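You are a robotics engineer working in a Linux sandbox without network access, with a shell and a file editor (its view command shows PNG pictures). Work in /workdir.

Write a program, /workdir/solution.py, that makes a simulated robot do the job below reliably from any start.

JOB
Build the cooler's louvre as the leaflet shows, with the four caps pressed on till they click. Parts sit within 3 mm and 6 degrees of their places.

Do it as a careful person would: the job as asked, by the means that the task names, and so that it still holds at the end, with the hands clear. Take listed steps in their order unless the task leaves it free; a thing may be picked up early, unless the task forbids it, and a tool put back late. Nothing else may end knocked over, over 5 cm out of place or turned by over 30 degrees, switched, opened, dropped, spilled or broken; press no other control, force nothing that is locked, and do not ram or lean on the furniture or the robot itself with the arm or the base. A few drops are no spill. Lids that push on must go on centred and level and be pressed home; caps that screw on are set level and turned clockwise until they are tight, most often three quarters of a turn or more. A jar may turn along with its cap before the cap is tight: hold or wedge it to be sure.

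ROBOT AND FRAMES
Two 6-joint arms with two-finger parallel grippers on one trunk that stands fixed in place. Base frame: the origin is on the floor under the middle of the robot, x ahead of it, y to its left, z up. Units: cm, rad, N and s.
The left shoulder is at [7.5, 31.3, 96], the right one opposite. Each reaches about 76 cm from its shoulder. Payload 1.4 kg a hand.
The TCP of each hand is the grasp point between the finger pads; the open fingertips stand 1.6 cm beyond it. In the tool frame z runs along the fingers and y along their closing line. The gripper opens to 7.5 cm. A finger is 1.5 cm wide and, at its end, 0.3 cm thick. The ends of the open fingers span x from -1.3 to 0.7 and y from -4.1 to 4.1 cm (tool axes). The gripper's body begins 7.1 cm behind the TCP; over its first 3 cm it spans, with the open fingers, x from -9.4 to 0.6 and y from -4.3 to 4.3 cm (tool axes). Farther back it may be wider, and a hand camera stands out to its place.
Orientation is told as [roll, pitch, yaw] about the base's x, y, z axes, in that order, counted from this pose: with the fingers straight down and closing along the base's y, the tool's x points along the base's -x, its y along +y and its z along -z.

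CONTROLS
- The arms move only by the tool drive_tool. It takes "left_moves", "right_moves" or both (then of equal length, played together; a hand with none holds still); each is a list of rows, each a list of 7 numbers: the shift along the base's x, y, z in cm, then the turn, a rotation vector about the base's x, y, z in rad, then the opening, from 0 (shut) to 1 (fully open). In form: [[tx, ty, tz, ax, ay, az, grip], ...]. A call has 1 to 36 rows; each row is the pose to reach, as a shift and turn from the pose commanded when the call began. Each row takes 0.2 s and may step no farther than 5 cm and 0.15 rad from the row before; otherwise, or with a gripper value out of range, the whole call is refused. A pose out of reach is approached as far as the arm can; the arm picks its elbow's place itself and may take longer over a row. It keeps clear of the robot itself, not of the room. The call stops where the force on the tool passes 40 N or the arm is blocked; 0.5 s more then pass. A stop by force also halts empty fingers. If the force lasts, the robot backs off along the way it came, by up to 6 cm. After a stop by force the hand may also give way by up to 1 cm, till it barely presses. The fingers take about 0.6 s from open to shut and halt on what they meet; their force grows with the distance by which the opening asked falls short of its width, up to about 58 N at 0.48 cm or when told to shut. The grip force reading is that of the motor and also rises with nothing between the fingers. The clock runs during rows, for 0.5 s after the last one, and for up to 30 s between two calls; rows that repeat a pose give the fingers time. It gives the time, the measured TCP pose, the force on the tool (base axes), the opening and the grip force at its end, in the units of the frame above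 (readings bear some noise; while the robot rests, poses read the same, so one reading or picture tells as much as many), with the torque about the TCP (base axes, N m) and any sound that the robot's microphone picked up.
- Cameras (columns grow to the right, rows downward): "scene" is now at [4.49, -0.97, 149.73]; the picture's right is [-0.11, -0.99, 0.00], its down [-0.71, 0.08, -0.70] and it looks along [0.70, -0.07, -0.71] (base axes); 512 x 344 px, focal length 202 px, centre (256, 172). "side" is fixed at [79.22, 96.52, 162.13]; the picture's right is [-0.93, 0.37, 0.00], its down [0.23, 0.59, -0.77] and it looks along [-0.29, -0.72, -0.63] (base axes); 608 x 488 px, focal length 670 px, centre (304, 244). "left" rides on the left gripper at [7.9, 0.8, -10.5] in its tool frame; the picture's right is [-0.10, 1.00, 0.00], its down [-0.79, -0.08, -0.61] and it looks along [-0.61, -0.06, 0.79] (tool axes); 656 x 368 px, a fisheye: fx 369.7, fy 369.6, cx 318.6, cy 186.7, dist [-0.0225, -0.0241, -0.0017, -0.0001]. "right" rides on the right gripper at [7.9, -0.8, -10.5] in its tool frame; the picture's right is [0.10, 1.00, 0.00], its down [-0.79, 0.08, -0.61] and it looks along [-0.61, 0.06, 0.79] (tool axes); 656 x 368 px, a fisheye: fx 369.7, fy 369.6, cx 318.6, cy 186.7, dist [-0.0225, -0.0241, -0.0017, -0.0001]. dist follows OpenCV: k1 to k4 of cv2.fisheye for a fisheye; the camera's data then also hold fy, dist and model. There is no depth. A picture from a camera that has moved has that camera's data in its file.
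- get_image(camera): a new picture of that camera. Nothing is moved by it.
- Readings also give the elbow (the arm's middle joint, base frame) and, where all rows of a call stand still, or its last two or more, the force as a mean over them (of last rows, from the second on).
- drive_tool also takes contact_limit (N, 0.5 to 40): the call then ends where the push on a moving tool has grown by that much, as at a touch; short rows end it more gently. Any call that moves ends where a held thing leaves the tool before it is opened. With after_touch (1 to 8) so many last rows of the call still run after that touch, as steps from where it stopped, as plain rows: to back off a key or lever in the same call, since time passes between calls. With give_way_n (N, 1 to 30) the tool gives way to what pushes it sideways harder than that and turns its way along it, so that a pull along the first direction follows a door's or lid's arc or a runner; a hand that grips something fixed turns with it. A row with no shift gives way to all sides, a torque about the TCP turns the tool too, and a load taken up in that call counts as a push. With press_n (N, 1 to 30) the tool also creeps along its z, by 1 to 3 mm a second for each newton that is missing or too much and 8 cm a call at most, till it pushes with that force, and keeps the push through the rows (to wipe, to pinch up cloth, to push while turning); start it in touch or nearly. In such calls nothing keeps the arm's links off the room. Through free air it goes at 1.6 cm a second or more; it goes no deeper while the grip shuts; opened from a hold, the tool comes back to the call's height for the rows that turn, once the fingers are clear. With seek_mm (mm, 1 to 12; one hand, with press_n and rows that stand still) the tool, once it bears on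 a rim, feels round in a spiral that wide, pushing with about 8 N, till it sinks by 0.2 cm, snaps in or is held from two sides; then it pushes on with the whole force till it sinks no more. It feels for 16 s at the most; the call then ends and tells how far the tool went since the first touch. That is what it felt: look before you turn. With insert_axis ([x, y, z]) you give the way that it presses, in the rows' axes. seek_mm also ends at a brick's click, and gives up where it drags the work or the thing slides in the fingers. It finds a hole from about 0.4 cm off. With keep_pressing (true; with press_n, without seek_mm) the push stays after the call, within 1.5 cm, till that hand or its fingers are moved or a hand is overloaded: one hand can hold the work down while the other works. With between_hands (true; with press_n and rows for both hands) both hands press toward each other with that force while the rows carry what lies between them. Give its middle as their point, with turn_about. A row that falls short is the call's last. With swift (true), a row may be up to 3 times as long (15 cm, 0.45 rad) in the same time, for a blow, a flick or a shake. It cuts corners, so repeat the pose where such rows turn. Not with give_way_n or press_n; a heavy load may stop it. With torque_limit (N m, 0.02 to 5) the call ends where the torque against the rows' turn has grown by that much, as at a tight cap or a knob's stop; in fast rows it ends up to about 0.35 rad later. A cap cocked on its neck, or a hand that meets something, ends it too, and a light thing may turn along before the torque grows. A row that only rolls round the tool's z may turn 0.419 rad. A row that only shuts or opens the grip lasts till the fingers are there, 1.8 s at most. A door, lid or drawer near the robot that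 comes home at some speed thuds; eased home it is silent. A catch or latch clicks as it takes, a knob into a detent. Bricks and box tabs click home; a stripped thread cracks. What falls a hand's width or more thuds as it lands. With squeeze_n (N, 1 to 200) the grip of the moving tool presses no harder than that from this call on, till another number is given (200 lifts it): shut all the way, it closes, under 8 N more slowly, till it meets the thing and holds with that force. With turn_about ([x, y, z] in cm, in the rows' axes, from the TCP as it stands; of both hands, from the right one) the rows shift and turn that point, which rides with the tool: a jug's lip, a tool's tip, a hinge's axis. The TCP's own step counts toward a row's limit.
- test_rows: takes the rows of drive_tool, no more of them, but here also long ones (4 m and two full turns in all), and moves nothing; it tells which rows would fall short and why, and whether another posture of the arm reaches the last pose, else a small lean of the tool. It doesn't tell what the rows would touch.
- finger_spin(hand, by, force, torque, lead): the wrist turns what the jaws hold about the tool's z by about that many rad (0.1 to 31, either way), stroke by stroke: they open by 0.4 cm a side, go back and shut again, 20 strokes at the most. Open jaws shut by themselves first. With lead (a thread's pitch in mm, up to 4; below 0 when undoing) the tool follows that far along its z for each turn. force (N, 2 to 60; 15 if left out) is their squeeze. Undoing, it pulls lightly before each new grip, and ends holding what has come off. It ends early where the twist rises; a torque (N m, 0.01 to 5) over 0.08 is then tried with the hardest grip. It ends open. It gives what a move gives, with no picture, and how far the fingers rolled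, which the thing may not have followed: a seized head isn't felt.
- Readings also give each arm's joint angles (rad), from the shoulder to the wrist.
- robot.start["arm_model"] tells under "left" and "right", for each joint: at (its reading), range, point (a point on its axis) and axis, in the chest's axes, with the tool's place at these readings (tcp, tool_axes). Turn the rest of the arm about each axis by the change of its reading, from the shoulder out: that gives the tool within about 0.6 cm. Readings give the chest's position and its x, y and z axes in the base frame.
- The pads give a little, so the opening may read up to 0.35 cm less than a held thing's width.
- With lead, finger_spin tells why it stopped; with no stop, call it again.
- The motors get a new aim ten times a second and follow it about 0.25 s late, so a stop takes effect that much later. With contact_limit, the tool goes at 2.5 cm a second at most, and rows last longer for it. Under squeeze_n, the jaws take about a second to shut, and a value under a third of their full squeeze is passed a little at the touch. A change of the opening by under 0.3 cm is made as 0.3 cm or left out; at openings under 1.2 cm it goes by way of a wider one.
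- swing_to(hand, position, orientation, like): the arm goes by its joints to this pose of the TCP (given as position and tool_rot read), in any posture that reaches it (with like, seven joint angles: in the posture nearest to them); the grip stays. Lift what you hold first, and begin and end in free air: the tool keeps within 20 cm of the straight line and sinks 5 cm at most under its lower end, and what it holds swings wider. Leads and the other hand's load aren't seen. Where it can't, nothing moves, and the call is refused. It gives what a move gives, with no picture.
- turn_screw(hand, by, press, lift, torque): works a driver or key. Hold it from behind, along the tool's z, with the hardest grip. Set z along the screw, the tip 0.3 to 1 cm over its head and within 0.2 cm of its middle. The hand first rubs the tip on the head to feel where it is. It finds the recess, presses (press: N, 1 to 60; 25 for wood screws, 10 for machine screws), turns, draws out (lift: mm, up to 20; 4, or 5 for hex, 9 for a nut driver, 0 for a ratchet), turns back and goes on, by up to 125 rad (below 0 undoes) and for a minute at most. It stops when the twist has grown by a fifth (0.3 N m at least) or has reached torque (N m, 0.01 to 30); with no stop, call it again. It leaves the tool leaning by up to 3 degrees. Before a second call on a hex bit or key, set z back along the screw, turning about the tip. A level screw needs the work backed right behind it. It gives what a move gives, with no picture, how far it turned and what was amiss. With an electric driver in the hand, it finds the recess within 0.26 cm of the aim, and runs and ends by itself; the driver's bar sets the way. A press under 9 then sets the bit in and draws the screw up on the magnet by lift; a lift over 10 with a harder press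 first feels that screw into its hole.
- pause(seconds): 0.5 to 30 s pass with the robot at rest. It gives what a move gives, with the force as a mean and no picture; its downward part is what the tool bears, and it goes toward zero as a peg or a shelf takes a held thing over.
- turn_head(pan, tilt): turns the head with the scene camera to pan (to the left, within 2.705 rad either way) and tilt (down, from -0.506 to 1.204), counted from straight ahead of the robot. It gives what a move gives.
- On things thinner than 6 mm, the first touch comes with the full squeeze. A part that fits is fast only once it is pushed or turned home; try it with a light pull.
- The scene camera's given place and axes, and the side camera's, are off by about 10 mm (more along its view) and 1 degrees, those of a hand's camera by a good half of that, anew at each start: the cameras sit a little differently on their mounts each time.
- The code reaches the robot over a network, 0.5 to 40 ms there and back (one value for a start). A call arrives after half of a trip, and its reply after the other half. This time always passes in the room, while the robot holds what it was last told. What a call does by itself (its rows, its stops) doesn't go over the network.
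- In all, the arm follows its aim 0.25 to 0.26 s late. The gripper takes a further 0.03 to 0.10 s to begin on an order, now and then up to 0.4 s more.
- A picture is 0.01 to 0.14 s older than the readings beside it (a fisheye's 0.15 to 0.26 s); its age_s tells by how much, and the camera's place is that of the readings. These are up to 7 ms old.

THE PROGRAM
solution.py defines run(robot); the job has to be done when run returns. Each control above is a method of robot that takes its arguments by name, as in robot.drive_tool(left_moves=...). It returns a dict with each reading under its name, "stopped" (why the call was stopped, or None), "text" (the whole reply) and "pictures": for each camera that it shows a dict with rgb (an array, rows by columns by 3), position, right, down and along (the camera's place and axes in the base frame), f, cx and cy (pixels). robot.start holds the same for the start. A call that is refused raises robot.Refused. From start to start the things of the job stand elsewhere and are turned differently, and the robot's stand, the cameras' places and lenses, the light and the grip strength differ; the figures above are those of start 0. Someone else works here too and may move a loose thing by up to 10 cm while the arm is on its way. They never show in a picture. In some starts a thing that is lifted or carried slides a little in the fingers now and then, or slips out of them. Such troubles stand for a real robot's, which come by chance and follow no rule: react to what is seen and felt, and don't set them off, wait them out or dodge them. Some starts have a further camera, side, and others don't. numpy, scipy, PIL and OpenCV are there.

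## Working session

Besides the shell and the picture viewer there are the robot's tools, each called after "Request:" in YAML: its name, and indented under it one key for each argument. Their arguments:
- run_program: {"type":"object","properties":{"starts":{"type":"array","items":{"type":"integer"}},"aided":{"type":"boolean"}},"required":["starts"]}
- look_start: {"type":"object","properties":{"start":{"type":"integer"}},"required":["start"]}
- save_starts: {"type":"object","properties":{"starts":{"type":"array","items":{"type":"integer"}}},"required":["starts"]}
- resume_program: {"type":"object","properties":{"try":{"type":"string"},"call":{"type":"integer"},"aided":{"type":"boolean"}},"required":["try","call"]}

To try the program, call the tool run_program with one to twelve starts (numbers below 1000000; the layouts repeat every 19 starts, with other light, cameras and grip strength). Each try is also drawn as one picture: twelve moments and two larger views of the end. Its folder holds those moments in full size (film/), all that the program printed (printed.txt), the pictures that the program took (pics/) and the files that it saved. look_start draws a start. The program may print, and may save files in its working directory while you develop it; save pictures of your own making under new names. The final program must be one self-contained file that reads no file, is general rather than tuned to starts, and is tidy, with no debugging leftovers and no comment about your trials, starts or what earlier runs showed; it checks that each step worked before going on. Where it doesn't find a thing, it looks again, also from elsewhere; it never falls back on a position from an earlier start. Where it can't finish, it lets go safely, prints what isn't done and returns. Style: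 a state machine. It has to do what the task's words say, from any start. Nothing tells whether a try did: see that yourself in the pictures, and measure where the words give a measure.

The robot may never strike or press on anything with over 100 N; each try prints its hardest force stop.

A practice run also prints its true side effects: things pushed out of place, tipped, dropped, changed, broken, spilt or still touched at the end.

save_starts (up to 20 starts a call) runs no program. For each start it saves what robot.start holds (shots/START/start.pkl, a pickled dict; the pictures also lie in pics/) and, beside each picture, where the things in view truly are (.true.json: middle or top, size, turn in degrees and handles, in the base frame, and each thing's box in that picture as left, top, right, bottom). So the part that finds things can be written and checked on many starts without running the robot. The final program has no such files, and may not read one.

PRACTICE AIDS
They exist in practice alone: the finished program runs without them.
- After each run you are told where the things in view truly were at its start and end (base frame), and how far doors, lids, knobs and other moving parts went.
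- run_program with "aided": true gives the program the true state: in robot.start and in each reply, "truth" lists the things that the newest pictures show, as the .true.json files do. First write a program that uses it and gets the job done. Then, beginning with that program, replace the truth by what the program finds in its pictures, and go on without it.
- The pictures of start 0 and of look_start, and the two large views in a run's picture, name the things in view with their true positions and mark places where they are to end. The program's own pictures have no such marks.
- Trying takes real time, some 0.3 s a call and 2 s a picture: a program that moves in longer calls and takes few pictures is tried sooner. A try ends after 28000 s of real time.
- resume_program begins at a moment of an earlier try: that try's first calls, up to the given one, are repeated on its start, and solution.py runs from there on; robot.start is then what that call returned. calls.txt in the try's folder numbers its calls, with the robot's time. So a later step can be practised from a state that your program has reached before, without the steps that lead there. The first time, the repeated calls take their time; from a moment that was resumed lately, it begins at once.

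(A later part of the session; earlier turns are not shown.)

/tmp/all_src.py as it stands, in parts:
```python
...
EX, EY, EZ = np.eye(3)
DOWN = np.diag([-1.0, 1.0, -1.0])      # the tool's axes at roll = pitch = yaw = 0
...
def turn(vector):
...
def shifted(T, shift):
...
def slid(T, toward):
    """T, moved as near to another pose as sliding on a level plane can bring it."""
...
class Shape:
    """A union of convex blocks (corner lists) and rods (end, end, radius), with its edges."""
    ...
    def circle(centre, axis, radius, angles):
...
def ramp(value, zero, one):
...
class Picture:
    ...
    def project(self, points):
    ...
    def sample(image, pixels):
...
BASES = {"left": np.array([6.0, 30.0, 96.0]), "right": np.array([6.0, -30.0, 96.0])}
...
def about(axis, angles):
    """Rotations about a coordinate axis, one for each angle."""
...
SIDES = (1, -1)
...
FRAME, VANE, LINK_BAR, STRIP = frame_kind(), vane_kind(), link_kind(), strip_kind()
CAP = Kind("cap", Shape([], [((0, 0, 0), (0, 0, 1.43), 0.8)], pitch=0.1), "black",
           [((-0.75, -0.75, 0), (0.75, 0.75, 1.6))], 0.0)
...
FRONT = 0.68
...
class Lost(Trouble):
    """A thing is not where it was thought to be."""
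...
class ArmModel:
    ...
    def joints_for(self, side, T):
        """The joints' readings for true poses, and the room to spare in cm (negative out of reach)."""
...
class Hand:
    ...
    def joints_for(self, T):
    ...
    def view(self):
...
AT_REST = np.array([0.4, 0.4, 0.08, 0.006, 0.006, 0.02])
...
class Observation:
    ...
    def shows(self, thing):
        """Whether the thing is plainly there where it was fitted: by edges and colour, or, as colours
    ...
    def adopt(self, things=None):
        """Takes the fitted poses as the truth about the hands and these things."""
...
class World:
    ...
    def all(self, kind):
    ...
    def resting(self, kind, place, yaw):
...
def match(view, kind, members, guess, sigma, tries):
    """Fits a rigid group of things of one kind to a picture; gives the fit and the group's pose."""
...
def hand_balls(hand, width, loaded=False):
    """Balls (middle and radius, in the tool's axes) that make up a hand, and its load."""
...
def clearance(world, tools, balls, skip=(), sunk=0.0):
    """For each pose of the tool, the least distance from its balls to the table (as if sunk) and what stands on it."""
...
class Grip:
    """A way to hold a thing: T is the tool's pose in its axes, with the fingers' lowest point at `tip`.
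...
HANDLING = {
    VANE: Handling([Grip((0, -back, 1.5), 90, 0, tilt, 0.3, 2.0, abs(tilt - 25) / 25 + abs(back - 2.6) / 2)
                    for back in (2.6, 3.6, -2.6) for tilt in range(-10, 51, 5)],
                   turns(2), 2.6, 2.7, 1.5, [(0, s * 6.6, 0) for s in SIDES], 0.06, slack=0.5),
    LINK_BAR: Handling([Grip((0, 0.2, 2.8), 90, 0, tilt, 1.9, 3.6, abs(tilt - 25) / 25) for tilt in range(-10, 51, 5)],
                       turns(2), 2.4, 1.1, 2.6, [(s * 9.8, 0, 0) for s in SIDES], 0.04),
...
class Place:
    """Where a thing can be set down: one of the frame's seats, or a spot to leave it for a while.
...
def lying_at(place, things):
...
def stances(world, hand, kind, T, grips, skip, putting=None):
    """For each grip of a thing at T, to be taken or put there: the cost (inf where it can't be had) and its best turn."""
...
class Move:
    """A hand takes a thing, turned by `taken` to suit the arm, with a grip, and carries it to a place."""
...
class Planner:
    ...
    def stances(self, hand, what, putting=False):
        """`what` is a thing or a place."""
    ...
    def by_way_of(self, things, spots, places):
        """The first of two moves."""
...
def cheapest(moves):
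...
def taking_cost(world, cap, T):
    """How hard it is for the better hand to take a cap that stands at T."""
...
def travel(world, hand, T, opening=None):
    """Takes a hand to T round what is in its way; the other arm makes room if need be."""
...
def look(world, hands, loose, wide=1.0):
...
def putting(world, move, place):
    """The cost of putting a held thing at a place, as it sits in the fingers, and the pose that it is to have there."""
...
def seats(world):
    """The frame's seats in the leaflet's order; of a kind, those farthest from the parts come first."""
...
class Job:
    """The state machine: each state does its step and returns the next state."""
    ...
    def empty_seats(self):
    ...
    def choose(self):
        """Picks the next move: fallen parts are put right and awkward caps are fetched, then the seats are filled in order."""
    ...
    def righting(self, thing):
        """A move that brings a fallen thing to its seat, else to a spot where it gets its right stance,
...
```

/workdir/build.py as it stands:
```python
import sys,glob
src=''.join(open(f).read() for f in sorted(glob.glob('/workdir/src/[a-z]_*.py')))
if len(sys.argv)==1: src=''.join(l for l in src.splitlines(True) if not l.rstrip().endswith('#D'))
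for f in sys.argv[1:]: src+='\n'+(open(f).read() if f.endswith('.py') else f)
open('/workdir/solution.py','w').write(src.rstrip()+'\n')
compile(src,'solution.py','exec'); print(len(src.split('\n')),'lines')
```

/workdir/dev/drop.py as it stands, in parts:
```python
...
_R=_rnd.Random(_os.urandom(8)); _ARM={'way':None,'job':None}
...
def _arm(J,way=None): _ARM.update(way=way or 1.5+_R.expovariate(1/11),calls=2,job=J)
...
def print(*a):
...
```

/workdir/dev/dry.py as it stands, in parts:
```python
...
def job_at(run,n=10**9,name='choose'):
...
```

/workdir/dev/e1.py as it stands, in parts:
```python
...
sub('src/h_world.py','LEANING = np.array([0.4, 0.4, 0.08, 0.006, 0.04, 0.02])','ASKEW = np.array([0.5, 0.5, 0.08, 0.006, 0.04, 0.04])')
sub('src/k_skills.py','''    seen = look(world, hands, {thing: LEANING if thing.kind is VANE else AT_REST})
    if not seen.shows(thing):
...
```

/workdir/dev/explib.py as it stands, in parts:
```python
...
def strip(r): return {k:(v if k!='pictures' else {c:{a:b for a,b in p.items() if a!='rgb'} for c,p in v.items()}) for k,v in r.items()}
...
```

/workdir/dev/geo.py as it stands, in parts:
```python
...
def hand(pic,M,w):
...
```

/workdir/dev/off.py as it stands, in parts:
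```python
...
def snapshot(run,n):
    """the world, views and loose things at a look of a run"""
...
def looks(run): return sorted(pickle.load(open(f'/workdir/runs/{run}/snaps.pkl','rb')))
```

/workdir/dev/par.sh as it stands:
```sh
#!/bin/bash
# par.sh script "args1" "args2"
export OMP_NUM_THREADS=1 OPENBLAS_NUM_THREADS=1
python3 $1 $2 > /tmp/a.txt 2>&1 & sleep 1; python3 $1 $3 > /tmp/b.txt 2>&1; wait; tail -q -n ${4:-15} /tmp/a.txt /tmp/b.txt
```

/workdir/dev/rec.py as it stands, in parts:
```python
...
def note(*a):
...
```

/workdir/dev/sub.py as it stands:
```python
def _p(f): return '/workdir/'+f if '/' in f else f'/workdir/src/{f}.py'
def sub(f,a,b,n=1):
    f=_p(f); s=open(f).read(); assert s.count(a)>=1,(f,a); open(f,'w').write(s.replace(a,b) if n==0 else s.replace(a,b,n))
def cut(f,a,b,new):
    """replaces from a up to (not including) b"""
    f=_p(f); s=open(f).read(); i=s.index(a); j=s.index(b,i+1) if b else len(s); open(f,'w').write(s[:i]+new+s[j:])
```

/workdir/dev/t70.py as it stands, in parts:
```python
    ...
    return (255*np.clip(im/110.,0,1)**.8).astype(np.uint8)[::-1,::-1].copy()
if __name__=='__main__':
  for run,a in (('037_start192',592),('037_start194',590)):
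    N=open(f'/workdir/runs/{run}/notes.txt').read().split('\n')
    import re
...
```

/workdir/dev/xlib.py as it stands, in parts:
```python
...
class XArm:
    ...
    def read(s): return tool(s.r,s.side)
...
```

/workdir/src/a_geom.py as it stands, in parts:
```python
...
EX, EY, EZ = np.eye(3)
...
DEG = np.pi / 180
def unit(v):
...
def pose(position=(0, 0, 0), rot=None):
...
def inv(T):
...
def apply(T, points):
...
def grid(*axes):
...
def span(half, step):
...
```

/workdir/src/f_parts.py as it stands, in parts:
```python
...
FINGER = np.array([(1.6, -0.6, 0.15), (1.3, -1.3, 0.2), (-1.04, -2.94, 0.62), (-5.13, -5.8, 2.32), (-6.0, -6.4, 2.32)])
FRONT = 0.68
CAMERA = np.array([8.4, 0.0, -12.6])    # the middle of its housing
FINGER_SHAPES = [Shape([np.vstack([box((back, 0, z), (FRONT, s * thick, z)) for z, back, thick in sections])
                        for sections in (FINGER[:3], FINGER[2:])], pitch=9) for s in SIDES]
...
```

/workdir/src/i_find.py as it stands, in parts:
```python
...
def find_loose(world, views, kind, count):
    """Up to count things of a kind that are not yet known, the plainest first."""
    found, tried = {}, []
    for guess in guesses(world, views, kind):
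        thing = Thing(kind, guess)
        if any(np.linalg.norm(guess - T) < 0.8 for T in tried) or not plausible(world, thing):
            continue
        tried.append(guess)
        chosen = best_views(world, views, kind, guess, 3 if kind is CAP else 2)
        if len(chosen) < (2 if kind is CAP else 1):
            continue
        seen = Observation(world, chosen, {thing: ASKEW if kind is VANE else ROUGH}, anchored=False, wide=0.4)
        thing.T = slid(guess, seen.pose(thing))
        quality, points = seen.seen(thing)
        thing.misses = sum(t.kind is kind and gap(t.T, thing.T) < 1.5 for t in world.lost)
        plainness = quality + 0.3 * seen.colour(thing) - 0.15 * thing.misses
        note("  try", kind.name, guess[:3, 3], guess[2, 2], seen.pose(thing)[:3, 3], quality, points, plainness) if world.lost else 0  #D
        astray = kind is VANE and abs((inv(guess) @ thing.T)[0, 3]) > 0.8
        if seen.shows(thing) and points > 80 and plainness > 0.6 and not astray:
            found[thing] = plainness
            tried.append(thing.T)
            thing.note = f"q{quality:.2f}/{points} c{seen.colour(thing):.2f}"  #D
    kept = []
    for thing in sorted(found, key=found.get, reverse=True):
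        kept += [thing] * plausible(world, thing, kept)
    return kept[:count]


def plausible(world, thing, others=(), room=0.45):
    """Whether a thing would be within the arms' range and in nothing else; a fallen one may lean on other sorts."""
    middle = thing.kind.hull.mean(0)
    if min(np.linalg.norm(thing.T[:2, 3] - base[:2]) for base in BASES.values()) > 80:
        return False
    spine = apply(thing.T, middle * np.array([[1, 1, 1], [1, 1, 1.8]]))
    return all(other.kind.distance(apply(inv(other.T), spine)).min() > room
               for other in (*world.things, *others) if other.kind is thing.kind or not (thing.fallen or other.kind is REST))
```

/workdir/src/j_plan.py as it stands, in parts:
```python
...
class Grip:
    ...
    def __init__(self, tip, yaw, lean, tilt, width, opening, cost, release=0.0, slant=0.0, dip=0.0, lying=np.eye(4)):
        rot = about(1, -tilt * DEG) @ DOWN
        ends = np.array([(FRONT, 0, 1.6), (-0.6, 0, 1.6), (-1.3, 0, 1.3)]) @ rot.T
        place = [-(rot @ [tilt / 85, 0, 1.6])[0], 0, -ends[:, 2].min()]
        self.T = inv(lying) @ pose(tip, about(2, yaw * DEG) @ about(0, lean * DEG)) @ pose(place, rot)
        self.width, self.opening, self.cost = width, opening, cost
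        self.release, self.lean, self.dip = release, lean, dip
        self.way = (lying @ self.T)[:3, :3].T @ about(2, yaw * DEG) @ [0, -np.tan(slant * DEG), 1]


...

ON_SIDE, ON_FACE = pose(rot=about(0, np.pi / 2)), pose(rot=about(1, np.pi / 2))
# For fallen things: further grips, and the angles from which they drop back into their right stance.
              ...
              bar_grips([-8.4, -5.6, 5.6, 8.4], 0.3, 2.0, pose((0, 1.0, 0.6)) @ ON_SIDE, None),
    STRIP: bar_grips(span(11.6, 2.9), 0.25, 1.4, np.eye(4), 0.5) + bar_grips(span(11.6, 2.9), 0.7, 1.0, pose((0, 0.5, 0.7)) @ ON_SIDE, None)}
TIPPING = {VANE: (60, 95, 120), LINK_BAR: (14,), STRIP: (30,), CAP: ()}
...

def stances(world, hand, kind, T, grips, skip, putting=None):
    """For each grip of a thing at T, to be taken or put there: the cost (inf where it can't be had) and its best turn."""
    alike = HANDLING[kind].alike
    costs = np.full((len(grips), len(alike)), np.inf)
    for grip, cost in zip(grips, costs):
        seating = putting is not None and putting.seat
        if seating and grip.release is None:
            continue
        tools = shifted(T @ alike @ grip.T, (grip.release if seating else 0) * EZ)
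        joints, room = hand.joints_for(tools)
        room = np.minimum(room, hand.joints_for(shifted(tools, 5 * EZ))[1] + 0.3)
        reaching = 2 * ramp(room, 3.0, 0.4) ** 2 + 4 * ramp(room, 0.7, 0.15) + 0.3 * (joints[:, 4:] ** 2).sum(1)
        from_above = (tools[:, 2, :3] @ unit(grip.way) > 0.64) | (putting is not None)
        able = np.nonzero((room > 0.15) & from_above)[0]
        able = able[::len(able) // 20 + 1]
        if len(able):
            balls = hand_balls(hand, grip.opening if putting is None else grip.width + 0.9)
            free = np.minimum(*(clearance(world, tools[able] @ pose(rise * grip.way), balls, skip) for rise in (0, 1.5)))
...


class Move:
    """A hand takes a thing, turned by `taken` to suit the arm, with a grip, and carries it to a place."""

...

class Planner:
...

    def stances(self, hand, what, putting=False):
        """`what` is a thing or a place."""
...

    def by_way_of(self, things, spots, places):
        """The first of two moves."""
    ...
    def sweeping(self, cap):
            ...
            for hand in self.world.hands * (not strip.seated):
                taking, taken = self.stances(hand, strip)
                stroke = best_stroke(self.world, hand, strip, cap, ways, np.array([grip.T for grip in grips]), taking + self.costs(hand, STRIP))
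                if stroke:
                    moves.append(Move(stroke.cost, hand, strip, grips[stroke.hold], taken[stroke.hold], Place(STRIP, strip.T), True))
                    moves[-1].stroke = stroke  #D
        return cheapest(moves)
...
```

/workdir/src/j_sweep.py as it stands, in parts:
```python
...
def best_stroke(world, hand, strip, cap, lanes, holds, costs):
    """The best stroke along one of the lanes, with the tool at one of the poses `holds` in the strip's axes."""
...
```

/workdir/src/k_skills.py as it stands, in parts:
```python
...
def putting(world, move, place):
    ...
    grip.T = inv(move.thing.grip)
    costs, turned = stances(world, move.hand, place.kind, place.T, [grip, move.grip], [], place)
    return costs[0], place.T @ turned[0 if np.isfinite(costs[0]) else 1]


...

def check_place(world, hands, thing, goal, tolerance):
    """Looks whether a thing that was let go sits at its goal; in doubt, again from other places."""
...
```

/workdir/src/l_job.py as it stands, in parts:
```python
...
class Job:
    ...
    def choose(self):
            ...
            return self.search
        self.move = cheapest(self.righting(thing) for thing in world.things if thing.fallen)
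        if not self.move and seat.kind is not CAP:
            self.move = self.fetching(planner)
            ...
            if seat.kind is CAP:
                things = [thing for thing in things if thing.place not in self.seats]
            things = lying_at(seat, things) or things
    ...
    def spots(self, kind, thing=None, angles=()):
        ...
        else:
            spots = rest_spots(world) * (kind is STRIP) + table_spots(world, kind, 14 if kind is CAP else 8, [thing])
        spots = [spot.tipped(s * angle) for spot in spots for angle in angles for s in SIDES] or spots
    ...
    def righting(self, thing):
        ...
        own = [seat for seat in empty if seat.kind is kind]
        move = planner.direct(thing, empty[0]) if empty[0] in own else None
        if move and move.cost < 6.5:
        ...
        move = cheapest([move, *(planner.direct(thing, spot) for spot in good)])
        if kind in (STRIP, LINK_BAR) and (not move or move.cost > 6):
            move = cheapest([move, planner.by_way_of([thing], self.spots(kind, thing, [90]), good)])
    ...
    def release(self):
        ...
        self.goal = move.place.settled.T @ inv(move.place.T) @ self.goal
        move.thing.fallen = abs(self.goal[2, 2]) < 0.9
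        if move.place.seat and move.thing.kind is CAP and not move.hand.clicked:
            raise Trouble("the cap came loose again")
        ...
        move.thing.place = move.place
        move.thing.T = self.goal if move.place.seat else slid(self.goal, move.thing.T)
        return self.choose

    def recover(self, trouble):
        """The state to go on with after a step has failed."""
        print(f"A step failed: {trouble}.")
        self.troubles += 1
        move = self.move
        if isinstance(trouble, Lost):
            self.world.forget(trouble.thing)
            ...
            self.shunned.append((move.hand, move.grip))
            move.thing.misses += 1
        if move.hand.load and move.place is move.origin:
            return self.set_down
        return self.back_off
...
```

View /tmp/m.png

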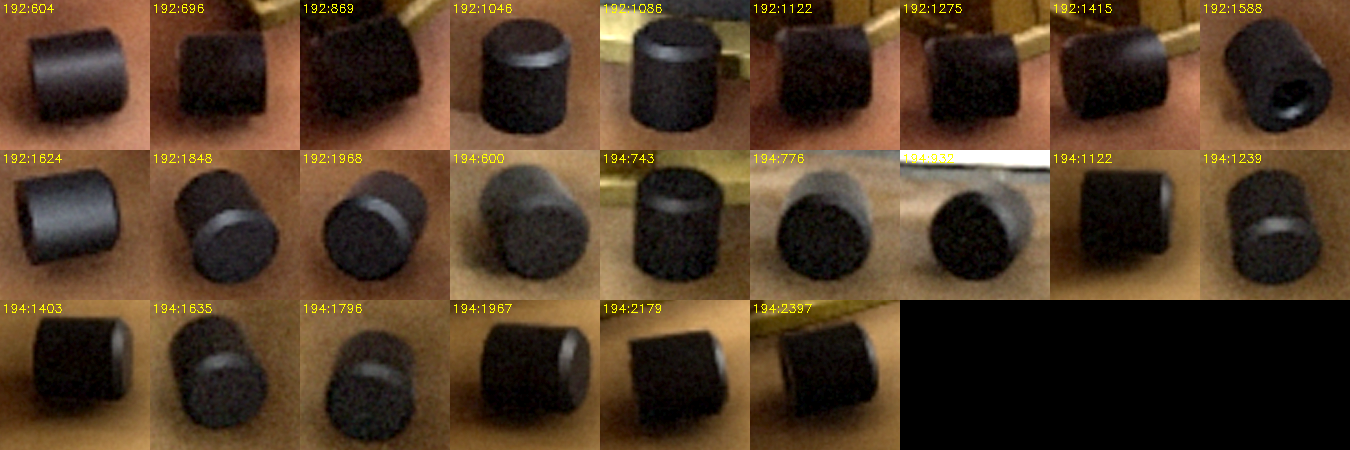

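```bash
cd /workdir/dev; cat ../src/a_geom.py | sed -n 1,101p; cat > t71.py <<'EOF'
from t70 import *
import re
RIMS=np.vstack([Shape.circle(z*EZ,EZ,r,np.arange(36)*np.pi/18)[0] for z,r in ((-0.8,0.8),(0.63,0.8),(0.8,0.63))])
DISC=np.vstack([Shape.circle(0*EZ,EZ,r,np.arange(n)*2*np.pi/n)[0] for r,n in ((0.1,5),(0.2,10),(0.3,15),(0.4,20))])
ROTS=[np.eye(3),about(1,np.pi)]+[about(2,y*DEG)@about(1,np.pi/2) for y in range(0,360,6)]
def outline(view,T):
    pic,T=view.picture,inv(view.camera)@T
    P=pic.project(apply(T,RIMS)); P=P[ConvexHull(P).vertices]; P=np.vstack([P,P[:1]])
    way=np.r_[0,np.cumsum(np.linalg.norm(np.diff(P,axis=0),axis=1))]
    Q=np.array([np.interp(np.arange(80)/80*way[-1],way,c) for c in P.T]).T
    N=unit((np.roll(Q,-1,0)-np.roll(Q,1,0))[:,::-1]*[1,-1])
    s=np.zeros(2)
    for reach,step in ((8,1),(1,.25)):
        S=s+grid(span(reach,step),span(reach,step))
        o,i=(pic.sample(pic.light,Q+S[:,None]+k*N).mean(-1) for k in (1,-1))
        far=pic.sample(pic.light,Q+S[:,None]+3*N).mean(-1)
        sc=((o-i)/(np.maximum(far,np.maximum(o,i))+50)).mean(1); s=S[sc.argmax()]
    ends=[]
    for e in (-0.8,0.8):
        d=pic.sample(pic.tone,pic.project(apply(T,DISC+e*EZ))+s).mean(-1)
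        ends.append((-np.sign(e)*T[:3,2]@unit(T[:3,3]),d.std()))
    return sc.max(),ends
def tell(views,mid):
    R=[[outline(v,pose(mid,r)) for v in views] for r in ROTS]
    S=np.array([[a for a,b in r] for r in R]).mean(1); k=2+S[2:].argmax(); o=2+(k-2+30)%60
    o=max((2+(o-2+d)%60 for d in range(-3,4)),key=lambda j:S[j]); b=S.argmax()
    return f'up {S[0]:.3f} down {S[1]:.3f} side {S[k]:.3f}@{(k-2)*6} opp {S[o]:.3f} | '+' '.join(f'{"bt"[j]}{c:.1f}:{r:.3f}' for a,e in R[b] for j,(c,r) in enumerate(e) if c>.3)
if __name__=='__main__':
  for run,a in (('037_start192',530),('037_start194',500)):
    N=open(f'/workdir/runs/{run}/notes.txt').read().split('\n')
    shut=[int(re.match(r'\[(\d+)',l)[1]) for l in N if '] shut' in l]
    ls=looks(run)
    for s in shut:
        if s<a: continue
        n=max(k for k in ls if k<s)
        W,V,loose=snapshot(run,n)
        for t in loose: print(run[-3:],n,tell(V,apply(t.T,0.8*EZ)))
EOF
python3 t71.py
```

```text
import copy
import re

import cv2
import numpy as np
from scipy import ndimage
from scipy.spatial import ConvexHull, cKDTree
from scipy.spatial.distance import cdist
from scipy.spatial.transform import Rotation

# ---------------------------------------------------------------- rigid poses

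EX, EY, EZ = np.eye(3)
DOWN = np.diag([-1.0, 1.0, -1.0])      # the tool's axes at roll = pitch = yaw = 0
DEG = np.pi / 180


def unit(v):
    return v / np.maximum(np.linalg.norm(v, axis=-1, keepdims=True), 1e-12)


def turn(vector):
    return cv2.Rodrigues(np.array(vector, float))[0]


def turn_of(rot):
    return Rotation.from_matrix(rot).as_rotvec()


def pose(position=(0, 0, 0), rot=None):
    T = np.eye(4)
    T[:3, 3] = position
    if rot is not None:
        T[:3, :3] = rot
    return T


def level(position, yaw=0.0):
    return pose(position, turn(EZ * yaw))


def inv(T):
    return pose(-T[:3, :3].T @ T[:3, 3], T[:3, :3].T)


def apply(T, points):
    if T.ndim == 2:
        return np.asarray(points, float) @ T[:3, :3].T + T[:3, 3]
    return points @ np.swapaxes(T[..., :3, :3], -1, -2) + T[..., None, :3, 3]


def nudge(step):
    """The pose for six numbers: a shift and a rotation vector."""
    return pose(step[:3], turn(step[3:]))


def step_of(T):
    return np.r_[T[:3, 3], turn_of(T[:3, :3])]


def shifted(T, shift):
    T = T.copy()
    T[..., :3, 3] += shift
    return T


def change(start, end):
    """The shift and turn from one pose to another, in the base's axes."""
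    return np.r_[end[:3, 3] - start[:3, 3], turn_of(end[:3, :3] @ start[:3, :3].T)]


def changed(T, step):
    return pose(T[:3, 3] + step[:3], turn(step[3:]) @ T[:3, :3])


def gap(T, other):
    return np.linalg.norm((T - other)[:3, 3])


def slid(T, toward):
    """T, moved as near to another pose as sliding on a level plane can bring it."""
    return changed(T, change(T, toward) * [1, 1, 0, 0, 0, 1])


def yaw_of(T):
    return np.arctan2(T[1, 0], T[0, 0])


def wrap(angle, period=2 * np.pi):
    return (angle + period / 2) % period - period / 2


def grid(*axes):
    return np.stack(np.meshgrid(*axes, indexing="ij"), -1).reshape(-1, len(axes))


def span(half, step):
    n = int(round(half / step))
    return np.arange(-n, n + 1) * step


192 536 up 0.419 down 0.374 side 0.292@60 opp 0.282 | t0.3:0.021
192 565 up 0.452 down 0.419 side 0.339@306 opp 0.321 | t0.4:0.019
192 604 up 0.175 down 0.178 side 0.346@252 opp 0.320 | 
192 696 up 0.220 down 0.214 side 0.251@144 opp 0.242 | t0.8:0.078
192 869 up 0.153 down 0.151 side 0.210@60 opp 0.196 | t0.3:0.035
192 1046 up 0.449 down 0.416 side 0.374@6 opp 0.352 | t0.5:0.026
192 1086 up 0.433 down 0.420 side 0.320@96 opp 0.304 | t0.5:0.023
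192 1122 up 0.208 down 0.220 side 0.253@42 opp 0.228 | 
192 1275 up 0.227 down 0.198 side 0.285@54 opp 0.257 | 
192 1415 up 0.149 down 0.156 side 0.260@66 opp 0.250 | 
192 1588 up 0.235 down 0.227 side 0.333@234 opp 0.320 | t0.8:0.240
192 1624 up 0.144 down 0.143 side 0.422@342 opp 0.379 | 
192 1848 up 0.229 down 0.221 side 0.376@252 opp 0.356 | t0.8:0.035
192 1968 up 0.195 down 0.201 side 0.360@216 opp 0.359 | t0.9:0.030
194 527 up 0.487 down 0.477 side 0.443@132 opp 0.441 | t0.7:0.024
194 566 up 0.426 down 0.401 side 0.350@0 opp 0.328 | t0.5:0.023
194 600 up 0.211 down 0.200 side 0.301@30 opp 0.286 | b0.8:0.034
194 743 up 0.449 down 0.425 side 0.357@72 opp 0.340 | t0.5:0.031
194 776 up 0.235 down 0.236 side 0.319@6 opp 0.307 | b0.9:0.033
194 932 up 0.207 down 0.209 side 0.360@156 opp 0.351 | t0.9:0.029
194 1122 up 0.198 down 0.204 side 0.262@234 opp 0.247 | 
194 1239 up 0.300 down 0.303 side 0.353@246 opp 0.343 | t0.8:0.033
194 1403 up 0.211 down 0.220 side 0.319@234 opp 0.290 | 
194 1635 up 0.231 down 0.245 side 0.333@246 opp 0.322 | t0.8:0.034
194 1796 up 0.244 down 0.257 side 0.321@228 opp 0.313 | t0.9:0.033
194 1967 up 0.216 down 0.219 side 0.335@228 opp 0.304 | 
194 2179 up 0.254 down 0.276 side 0.314@240 opp 0.281 | 
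194 2397 up 0.227 down 0.225 side 0.248@240 opp 0.216 | 
```

```bash
cd /workdir/dev; cat > /tmp/e.py <<'EOF'
from sub import *
sub('i_find','''def plausible(''','''def rings(sizes, count):
    """Points on circles round the z axis, each given by its height and radius."""
    return np.vstack([Shape.circle(z * EZ, EZ, radius, np.arange(count) * 2 * np.pi / count)[0] for z, radius in sizes])


CAP_RIMS = rings([(0, 0.8), (1.43, 0.8), (1.6, 0.63)], 36)
CAP_ENDS = {s: rings(grid([0.8 + s * 0.8], [0.15, 0.3, 0.4]), 16) for s in SIDES}
# How a cap may lie in the place of an upright one: upright, on its head, or on its side.
CAP_STANCES = [pose(0.8 * EZ, about(2, yaw * DEG) @ about(1, tilt * DEG)) @ pose(-0.8 * EZ)
               for yaw, tilt in [(0, 0), (0, 180), *grid(range(0, 360, 6), [90])]]


def cap_likeness(view, T):
    """How well a close picture shows a cap near that pose: by its outline, which is bevelled at the top,
    and by its ends, of which the top is plain and the foot has a bore."""
    picture, T = view.picture, inv(view.camera) @ T
    corners = picture.project(apply(T, CAP_RIMS))
    corners = corners[ConvexHull(corners).vertices]
    way = np.cumsum(np.linalg.norm(corners - np.roll(corners, 1, 0), axis=1))
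    line = np.array([np.interp(np.arange(80) / 80, way / way[-1], column, period=1) for column in corners.T]).T
    outward, shift = unit((np.roll(line, -1, 0) - np.roll(line, 1, 0))[:, ::-1] * [1, -1]), np.zeros(2)
    for steps in (span(9, 1.0), span(1, 0.25)):
        shifts = shift + grid(steps, steps)
        light = np.array([picture.sample(picture.light, line + shifts[:, None] + k * outward).mean(-1) for k in (-1, 1, 3)])
        contrast = ((light[1] - light[0]) / (light.max(0) + 50)).mean(1)
        shift = shifts[np.argmax(contrast)]
    facing = -T[:3, 2] @ unit(T[:3, 3])
    end = picture.sample(picture.tone, picture.project(apply(T, CAP_ENDS[1 if facing > 0 else -1])) + shift)
    return contrast.max() + 0.08 * facing * (abs(facing) > 0.45) * (0.5 - ramp(end.mean(-1).std(), 0.04, 0.09))


def plausible(''')
sub('k_skills','''def check_place(''','''def examine(world, hand, cap):
    """Finds how a cap lies that may have toppled, from close by and from several sides."""
    scores = np.zeros(len(CAP_STANCES))
    cap.T = world.resting(CAP, apply(cap.T, 0.8 * EZ), 0.0)
    heading = np.arctan2(*(cap.T[:3, 3] - BASES[hand.side])[1::-1])
    for yaw, tilt in ((-70, 15), (70, 15), (0, 0), (0, 30)):
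        T = pose(cap.T[:3, 3] + 5 * EZ, about(2, heading + yaw * DEG) @ about(1, -tilt * DEG) @ DOWN) @ pose(tilt / 20 * EX)
        if hand.joints_for(T)[1] > 0.5 and clearance(world, T[None], hand_balls(hand, 5.0))[0] > 1.2:
            travel(world, hand, T, 5.0)
            seen = look(world, [hand], {cap: AT_REST})
            if seen.shows(cap):
                seen.adopt()
                view, view.tool = seen.views[0], hand.T
                scores += [cap_likeness(view, cap.T @ stance) for stance in CAP_STANCES]
                note("examine", yaw, tilt, 100 * scores[:2], 100 * scores[2:].max(), scores[2:].argmax() * 6, 100 * np.roll(scores[2:], 30)[scores[2:].argmax()])  #D
    if not scores.any():
        raise Lost(cap, "is not where it was put")
    cap.T, cap.fallen = world.resting(CAP, cap.T[:3, 3], 0.0) @ CAP_STANCES[np.argmax(scores)], np.argmax(scores) > 0


def check_place(''')
sub('j_plan','''        ends = np.array([(FRONT, 0, 1.6), (-0.6, 0, 1.6), (-1.3, 0, 1.3)]) @ rot.T
        place = [-(rot @ [tilt / 85, 0, 1.6])[0], 0, -ends[:, 2].min()]
''','''        place = [-(rot @ [tilt / 85, 0, 1.6])[0], 0, -(FINGER_END @ rot[2]).min()]
''')
sub('f_parts','''FRONT = 0.68
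''','''FRONT = 0.68
FINGER_END = np.array([(FRONT, 0, 1.6), (-0.6, 0, 1.6), (-1.3, 0, 1.3)])
''')
sub('j_plan','''ON_SIDE, ON_FACE =''','''def slanting_grip(tilt):
    """Across a cap and aslant to its axis, with the fingertips clear of the table whether it stands or lies."""
    grip = Grip((0, 0, 0), 0, 0, tilt, 1.6, 3.2, 1.5 + abs(tilt % 90 - 45) / 25, None, dip=0.1)
    toward = np.sign(grip.T[:3, 2]) * [1, 0, 1]
    grip.T = shifted(grip.T, 0.8 * EZ + toward * (0.55 - (apply(grip.T, FINGER_END) * toward).max(0)))
    grip.way = -toward @ grip.T[:3, :3]
    return grip


ON_SIDE, ON_FACE =''')
sub('j_plan','''pose((0, 0.5, 0.7)) @ ON_SIDE, None)}''','''pose((0, 0.5, 0.7)) @ ON_SIDE, None),
    CAP: [slanting_grip(tilt + more) for tilt in (45, 135, 225, 315) for more in (-15, 0, 15)]}''')
sub('i_find','''        plainness = quality + 0.3''','''        thing.fallen = kind is CAP and any(t.kind is CAP for t in world.lost)
        plainness = quality + 0.3''')
sub('l_job','''        self.move = cheapest(self.righting(thing) for thing in world.things if thing.fallen)
''','''        fallen = [thing for thing in world.things if thing.fallen and (thing.kind is not CAP or seat.kind is CAP)]
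        self.move = cheapest(self.righting(thing) for thing in fallen)
''')
sub('l_job','''if empty[0] in own else None''','''if empty[0] in own and kind is not CAP else None''')
sub('l_job','''        if kind in (STRIP, LINK_BAR) and (not move or move.cost > 6):''','''        if kind is not VANE and (not move or move.cost > 6 and kind is not CAP):''')
sub('l_job','''        move.thing.fallen = abs(self.goal[2, 2]) < 0.9
''','''        unsure = move.thing.fallen and move.thing.kind is CAP
        move.thing.fallen = unsure or abs(self.goal[2, 2]) < 0.9
''')
sub('l_job','''slid(self.goal, move.thing.T)
        return self.choose
''','''slid(self.goal, move.thing.T)
        return self.examine if unsure else self.choose

    def examine(self):
        """Looks whether a cap that had fallen stands upright, now that it is in a free spot."""
        examine(self.world, self.move.hand, self.move.thing)
        self.troubles += self.move.thing.fallen
        return self.choose
''')
sub('l_job','''if thing.place not in self.seats]''','''if thing.place not in self.seats and not thing.fallen]''')
sub('l_job','''            move.thing.misses += 1
''','''            move.thing.misses += 1
            move.thing.fallen |= move.thing.kind is CAP and move.hand.load is not None
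''')
EOF
python3 - < /tmp/e.py; cat > t72.py <<'EOF'
from dry import *
def tell(m): return m and f"{m.hand.side} cost {m.cost:.1f} grip {np.degrees(np.arctan2(m.grip.T[0,2],-m.grip.T[2,2])):.0f} fingers {((m.thing.T@m.taken@m.grip.T)[:3,2]).round(1)} to {m.place.T[:3,3].round(0)} z {m.place.T[:3,2].round(1)} {m.place.seat}"
for a in sys.argv[1:]:
    run,n=a.split(':'); J=job_at(run.replace('_','_start'),int(n)); cap=J.world.all(CAP)[-1]; cap.fallen=True
    t0=time.time(); J.choose(); m=J.move; print(a,tell(m),'%.0fs'%(time.time()-t0),flush=True); up=m.place.T; cap.place=m.place
    for k in (1,2,10,17,25,32,40,47,55):
        cap.T=up@CAP_STANCES[k]
        for _ in range(3):
            t0=time.time(); m=J.righting(cap); print('  ',k,cap.T[:3,2].round(1),tell(m),'%.0fs'%(time.time()-t0),flush=True)
            if not m or m.place.T[2,2]>.9: break
            cap.T=m.place.settled.T
EOF
timeout 570 ./par.sh t72.py 037_192:561 037_194:590 20
```

```text
(no output)
```

```bash
cd /workdir/dev; pkill -f t72.py; cat /tmp/a.txt /tmp/b.txt
```

```text
037_192:561 left cost 1.1 grip 20 fingers [ 0.3 -0.1 -0.9] to [44.  8. 75.] z [0. 0. 1.] False 182s
   1 [ 0.  0. -1.] left cost 11.4 grip -135 fingers [ 0.6 -0.4 -0.7] to [44. 17. 76.] z [0. 1. 0.] False 221s
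037_194:590 right cost 1.6 grip 40 fingers [ 0.6  0.1 -0.8] to [38. 16. 75.] z [0. 0. 1.] False 150s
   1 [ 0.  0. -1.] left cost 11.3 grip 135 fingers [ 0.1  0.7 -0.7] to [38.  7. 76.] z [ 0. -1.  0.] False 240s
```

```bash
cd /workdir/dev; cat ../src/j_sweep.py; cat > /tmp/e.py <<'EOF'
from sub import *
cut('j_plan','''    def stances(self, hand, what, putting=False):''','''    def by_way_of(''','''    def stance(self, hand, grip, what, putting=False):
        """The cost of a grip and its best turn; `what` is a thing or a place."""
        key = hand, grip, what, putting
        if key not in self.known:
            skip = [self.fallen] + (lying_at(what, self.world.all(what.kind)) if putting else [what])
            self.known[key] = stance(self.world, hand, what.kind, what.T, grip, skip, what if putting else None)
        return self.known[key]

    def cost(self, hand, grip):
        return grip.cost + 1.5 * self.shunned.count((hand, grip))

    def direct(self, thing, place):
        move, least = None, np.inf
        for grip in sorted(self.grips[thing.kind], key=lambda grip: grip.cost):
            for hand in self.world.hands:
                cost = self.cost(hand, grip)
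                if cost < least:
                    cost += self.stance(hand, grip, thing)[0]
                if cost < least:
                    cost += self.stance(hand, grip, place, True)[0]
                if cost < least:
                    move, least = Move(cost, hand, thing, grip, self.stance(hand, grip, thing)[1], place), cost
        return move

''')
sub('j_plan','''                taking, taken = self.stances(hand, strip)
                stroke = best_stroke(self.world, hand, strip, cap, ways, np.array([grip.T for grip in grips]), taking + self.costs(hand, STRIP))
                if stroke:
                    moves.append(Move(stroke.cost, hand, strip, grips[stroke.hold], taken[stroke.hold], Place(STRIP, strip.T), True))
''','''                costs = np.array([self.cost(hand, grip) + self.stance(hand, grip, strip)[0] for grip in grips])
                stroke = best_stroke(self.world, hand, strip, cap, ways, np.array([grip.T for grip in grips]), costs)
                if stroke:
                    grip = grips[stroke.hold]
                    moves.append(Move(stroke.cost, hand, strip, grip, self.stance(hand, grip, strip)[1], Place(STRIP, strip.T), True))
''')
cut('j_plan','def stances(world','class Move:','''def stance(world, hand, kind, T, grip, skip, putting=None):
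    """For a grip of a thing at T, to be taken or put there: the cost (inf if it can't be had) and the thing's best turn."""
    alike, seating = HANDLING[kind].alike, putting is not None and putting.seat
    if seating and grip.release is None:
        return np.inf, alike[0]
    tools = shifted(T @ alike @ grip.T, (grip.release if seating else 0) * EZ)
    joints, room = hand.joints_for(tools)
    room = np.minimum(room, hand.joints_for(shifted(tools, 5 * EZ))[1] + 0.3)
    reaching = 2 * ramp(room, 3.0, 0.4) ** 2 + 4 * ramp(room, 0.7, 0.15) + 0.3 * (joints[:, 4:] ** 2).sum(1)
    from_above = (tools[:, 2, :3] @ unit(grip.way) > 0.64) | (putting is not None)
    able, costs = np.nonzero((room > 0.15) & from_above)[0], np.full(len(alike), np.inf)
    able = able[::len(able) // 20 + 1]
    if len(able):
        balls = hand_balls(hand, grip.opening if putting is None else grip.width + 0.9)
        free = np.minimum(*(clearance(world, tools[able] @ pose(rise * grip.way), balls, skip) for rise in (0, 1.5)))
        costs[able] = np.where(free > 0.1, reaching[able] + 2 * ramp(free, 1.0, 0.1) ** 2, np.inf)
    return costs.min(), alike[costs.argmin()]


''')
sub('k_skills','''    costs, turned = stances(world, move.hand, place.kind, place.T, [grip, move.grip], [], place)
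    return costs[0], place.T @ turned[0 if np.isfinite(costs[0]) else 1]
''','''    (cost, turned), (_, planned) = (stance(world, move.hand, place.kind, place.T, g, [], place) for g in (grip, move.grip))
    return cost, place.T @ (turned if np.isfinite(cost) else planned)
''')
EOF
python3 - < /tmp/e.py; grep -n "stances(" ../src/*
```

```text
# ---------------------------------------------------------------- sweeping a cap to where it can be taken

RUN_IN, SKIM = 1.8, 0.35                # how far behind the cap a stroke begins, and how high over the table it goes


def plough(heading, slope, roll):
    """The pose of a sloping strip whose low end touches a cap at the origin to push it along x, and the width that pushes."""
    rot = about(2, heading * DEG) @ about(1, slope * DEG) @ about(0, roll * DEG)
    edges = grid(np.arange(13, 8, -0.1), [-0.7, 0.7], [0, 1]) @ rot.T
    floor = edges[:, 2].min() - SKIM
    low = edges[edges[:, 2] < floor + 1.5]
    return pose((-0.8 - low[:, 0].max(), -low[:, 1].mean(), -floor), rot), np.ptp(low[:, 1])


PLOUGHS, PLOUGH_WIDTHS = map(np.array, zip(*(
    (T @ end, width) for angles in (*grid([90, -90], [20, 30, 45, 60, 75], range(0, 360, 90)), *grid([0], [20, 35, 50, 70], [0, 180]))
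    for T, width in [plough(*angles)] for end in turns(2))))
STRIP_BALLS = grid(span(13, 0.5), [-0.7, 0.7], [0, 1], [0])


def taking_cost(world, cap, T):
    """How hard it is for the better hand to take a cap that stands at T."""
    grips = [grip for grip in HANDLING[CAP].grips if not grip.lean][3::2]
    return min((stances(world, hand, CAP, T, grips, [cap])[0] + [grip.cost for grip in grips]).min() for hand in world.hands)


def lanes(world, cap):
    """Straight free ways along which a cap gets to a better place: cost, start (with x along the way) and length."""
    found, wanted = [], min(elbow_room(world, CAP, cap.T, [cap]) - 0.15, 1.0)
    for heading in yaw_of(world.frame.T) + np.arange(24) * 15 * DEG:
        start, ways = level(cap.T[:3, 3], heading), []
        for length in np.arange(1.5, 20, 1.5):
            T = shifted(cap.T, length * start[:3, 0])
            if elbow_room(world, CAP, T, [cap]) < wanted or ways and min(ways)[0] < 1.3 + length / 10:
                break
            ways += [(taking_cost(world, cap, T) + length / 10, length)] * int(length > 2)
        found += [(cost, start, length) for cost, length in sorted(ways)[:2] if cost - length / 10 < EASY + 1]
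    return sorted(found, key=lambda lane: lane[0])


class Stroke:
    """A strip, in the pose `plough` on a lane, pushes a cap along it by `length`; `hold` numbers the grip."""

    def __init__(self, cost, cap, lane, length, plough, hold):
        self.cost, self.cap, self.lane, self.length, self.plough, self.hold = cost, cap, lane, length, plough, hold


def best_stroke(world, hand, strip, cap, lanes, holds, costs):
    """The best stroke along one of the lanes, with the tool at one of the poses `holds` in the strip's axes."""
    best, able, balls = None, np.nonzero(np.isfinite(costs))[0], hand_balls(hand, 1.7)
    for cost, lane, length in lanes * bool(len(able)):
        steps = np.linspace(-RUN_IN, length, int(length / 1.5) + 3)
        strips = np.array([lane @ pose(step * EX) for step in steps])[:, None] @ PLOUGHS
        free = clearance(world, strips, STRIP_BALLS, [strip, cap], FAR).min(0)
        tools = strips[:, :, None] @ holds[able]
        joints, room = hand.joints_for(np.array([shifted(tools[k], rise * EZ) for k in (0, -1) for rise in (0, LIFT)]))
        total = (3 * ramp(room, 4.0, 1.0) ** 2 + 0.3 * (joints[..., 4:] ** 2).sum(-1)).max(0) + cost + costs[able]
        total += np.linalg.norm(tools[0, ..., :3, 3] - cap.T[:3, 3], axis=-1) / 12
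        total += (3 / PLOUGH_WIDTHS + 3 * ramp(free, 1.5, 0.3) ** 2)[:, None]
        total[(room.min(0) < 1.0) | (free < 0.3)[:, None]] = np.inf
        for n, k in np.transpose(np.unravel_index(np.argsort(total, axis=None)[:25], total.shape)):
            if total[n, k] >= (best.cost if best else np.inf):
                break
            apart = clearance(world, tools[:, n, k], balls, [strip]).min()
            if apart > 0.8:
                best = cheapest([best, Stroke(total[n, k] + 3 * ramp(apart, 2.5, 0.8) ** 2, cap, lane, length, PLOUGHS[n], able[k])])
    return best


../src/j_sweep.py:24:    return min((stances(world, hand, CAP, T, grips, [cap])[0] + [grip.cost for grip in grips]).min() for hand in world.hands)
```

```bash
cd /workdir/dev; cat > /tmp/e.py <<'EOF'
from sub import *
sub('j_sweep','''min((stances(world, hand, CAP, T, grips, [cap])[0] + [grip.cost for grip in grips]).min() for hand in world.hands)''','''min(grip.cost + stance(world, hand, CAP, T, grip, [cap])[0] for grip in grips for hand in world.hands)''')
sub('l_job','''14 if kind is CAP else 8, [thing])''','''14 if kind is CAP and not thing else 8, [thing])''')
EOF
python3 - < /tmp/e.py; (timeout 500 ./par.sh t72.py 037_192:561 037_194:590 20; pkill -f t72.py; true) >/dev/null 2>&1; cat /tmp/a.txt /tmp/b.txt
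```

```text
037_192:561 left cost 1.1 grip 20 fingers [ 0.3 -0.1 -0.9] to [44.  8. 75.] z [0. 0. 1.] False 17s
   1 [ 0.  0. -1.] left cost 11.5 grip -135 fingers [ 0.6 -0.4 -0.7] to [44. 17. 76.] z [0. 1. 0.] False 19s
   1 [0. 1. 0.] left cost 5.6 grip -45 fingers [ 0.  -0.7 -0.7] to [44. 16. 75.] z [0. 0. 1.] False 13s
   2 [1. 0. 0.] left cost 11.4 grip 135 fingers [ 0.7  0.  -0.7] to [44. 19. 76.] z [ 0. -1.  0.] False 20s
   2 [ 0. -1.  0.] left cost 4.6 grip 45 fingers [-0.   0.7 -0.7] to [44.  8. 75.] z [0. 0. 1.] False 14s
   10 [0.7 0.7 0. ] left cost 11.1 grip 60 fingers [-0.3 -0.4 -0.9] to [44. 19. 76.] z [ 0. -1.  0.] False 20s
   10 [ 0. -1.  0.] left cost 4.6 grip 45 fingers [-0.   0.7 -0.7] to [44.  8. 75.] z [0. 0. 1.] False 14s
   17 [0. 1. 0.] left cost 5.1 grip -45 fingers [ 0.  -0.7 -0.7] to [44. 16. 75.] z [0. 0. 1.] False 13s
   25 [-0.7  0.7  0. ] left cost 4.5 grip -45 fingers [ 0.5 -0.5 -0.7] to [44. 16. 75.] z [0. 0. 1.] False 12s
   32 [-1.  0.  0.] left cost 4.7 grip -45 fingers [ 0.7  0.  -0.7] to [44. 16. 75.] z [0. 0. 1.] False 13s
   40 [-0.7 -0.7  0. ] left cost 5.5 grip -45 fingers [ 0.5  0.5 -0.7] to [44. 16. 75.] z [0. 0. 1.] False 13s
   47 [-0. -1.  0.] right cost 10.8 grip -45 fingers [ 0.   0.7 -0.7] to [44. 19. 76.] z [ 0. -1.  0.] False 21s
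   47 [ 0. -1.  0.] left cost 4.6 grip 45 fingers [-0.   0.7 -0.7] to [44.  8. 75.] z [0. 0. 1.] False 14s
   55 [ 0.7 -0.7  0. ] left cost 11.3 grip 135 fingers [ 0.5 -0.5 -0.7] to [44. 19. 76.] z [ 0. -1.  0.] False 18s
   55 [ 0. -1.  0.] left cost 4.6 grip 45 fingers [-0.   0.7 -0.7] to [44.  8. 75.] z [0. 0. 1.] False 14s
037_194:590 right cost 1.6 grip 40 fingers [ 0.6  0.1 -0.8] to [35. -8. 75.] z [0. 0. 1.] False 14s
   1 [ 0.  0. -1.] right cost 12.1 grip 135 fingers [ 0.2 -0.7 -0.7] to [36. -3. 76.] z [0. 1. 0.] False 17s
   1 [0. 1. 0.] left cost 4.9 grip -45 fingers [ 0.  -0.7 -0.7] to [38. 12. 75.] z [0. 0. 1.] False 11s
   2 [1. 0. 0.] right cost 11.8 grip 120 fingers [ 0.5  0.  -0.9] to [35. -7. 76.] z [0. 1. 0.] False 18s
   2 [0. 1. 0.] left cost 4.8 grip -45 fingers [ 0.  -0.7 -0.7] to [38. 12. 75.] z [0. 0. 1.] False 12s
   10 [0.7 0.7 0. ] right cost 11.2 grip 135 fingers [ 0.5  0.5 -0.7] to [36. -3. 76.] z [0. 1. 0.] False 19s
   10 [0. 1. 0.] left cost 4.9 grip -45 fingers [ 0.  -0.7 -0.7] to [38. 12. 75.] z [0. 0. 1.] False 11s
   17 [0. 1. 0.] left cost 4.6 grip -45 fingers [ 0.  -0.7 -0.7] to [38. 12. 75.] z [0. 0. 1.] False 12s
   25 [-0.7  0.7  0. ] left cost 4.4 grip -45 fingers [ 0.5 -0.5 -0.7] to [38. 12. 75.] z [0. 0. 1.] False 11s
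   32 [-1.  0.  0.] right cost 5.0 grip -45 fingers [ 0.7  0.  -0.7] to [ 35. -12.  75.] z [0. 0. 1.] False 11s
   40 [-0.7 -0.7  0. ] right cost 4.5 grip -45 fingers [ 0.5  0.5 -0.7] to [ 35. -12.  75.] z [0. 0. 1.] False 11s
   47 [-0. -1.  0.] right cost 5.0 grip -45 fingers [ 0.   0.7 -0.7] to [ 35. -12.  75.] z [0. 0. 1.] False 12s
   55 [ 0.7 -0.7  0. ] left cost 11.2 grip 135 fingers [ 0.5 -0.5 -0.7] to [35. -9. 76.] z [ 0. -1.  0.] False 19s
   55 [ 0. -1.  0.] right cost 5.2 grip -45 fingers [-0.   0.7 -0.7] to [ 35. -12.  75.] z [0. 0. 1.] False 12s
```

```bash
cd /workdir; cat > dev/drops_c.py <<'EOF'
_done=[]
_tk,_sv=Job.take,Job.survey
def _take(J):
    s=J.empty_seats()[0]
    if s not in _done and J.move.place is s: _done.append(s); J.troubles=0; _arm(J,4.2+_R.expovariate(1/5)); J._cap=None
    if J.move.thing.fallen: J._cap=J.move.thing
    return _tk(J)
def _survey(J):
    r=_sv(J); J.seats=[s for s in J.seats if s.kind is CAP][1:]
    W=J.world; good=[c for c in W.all(CAP) if taking_cost(W,c,c.T)<4]; J.seats=J.seats[:len(good)]
    return r
_la=lying_at
def lying_at(place,things):
    J=_ARM['job']
    if J and place.seat and getattr(J,'_cap',None) in things and len(things)<=len(J.empty_seats())+4-len(J.seats) and _sys._getframe(1).f_code.co_name=='choose': return [J._cap]
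    return _la(place,things)
import sys as _sys
for _n,_f in (('take',_take),('survey',_survey)):
    _f.__name__=_n; setattr(Job,_n,_f)
EOF
python3 build.py dev/rec.py dev/drop.py dev/drops_c.py
```

```text
2707 lines
```

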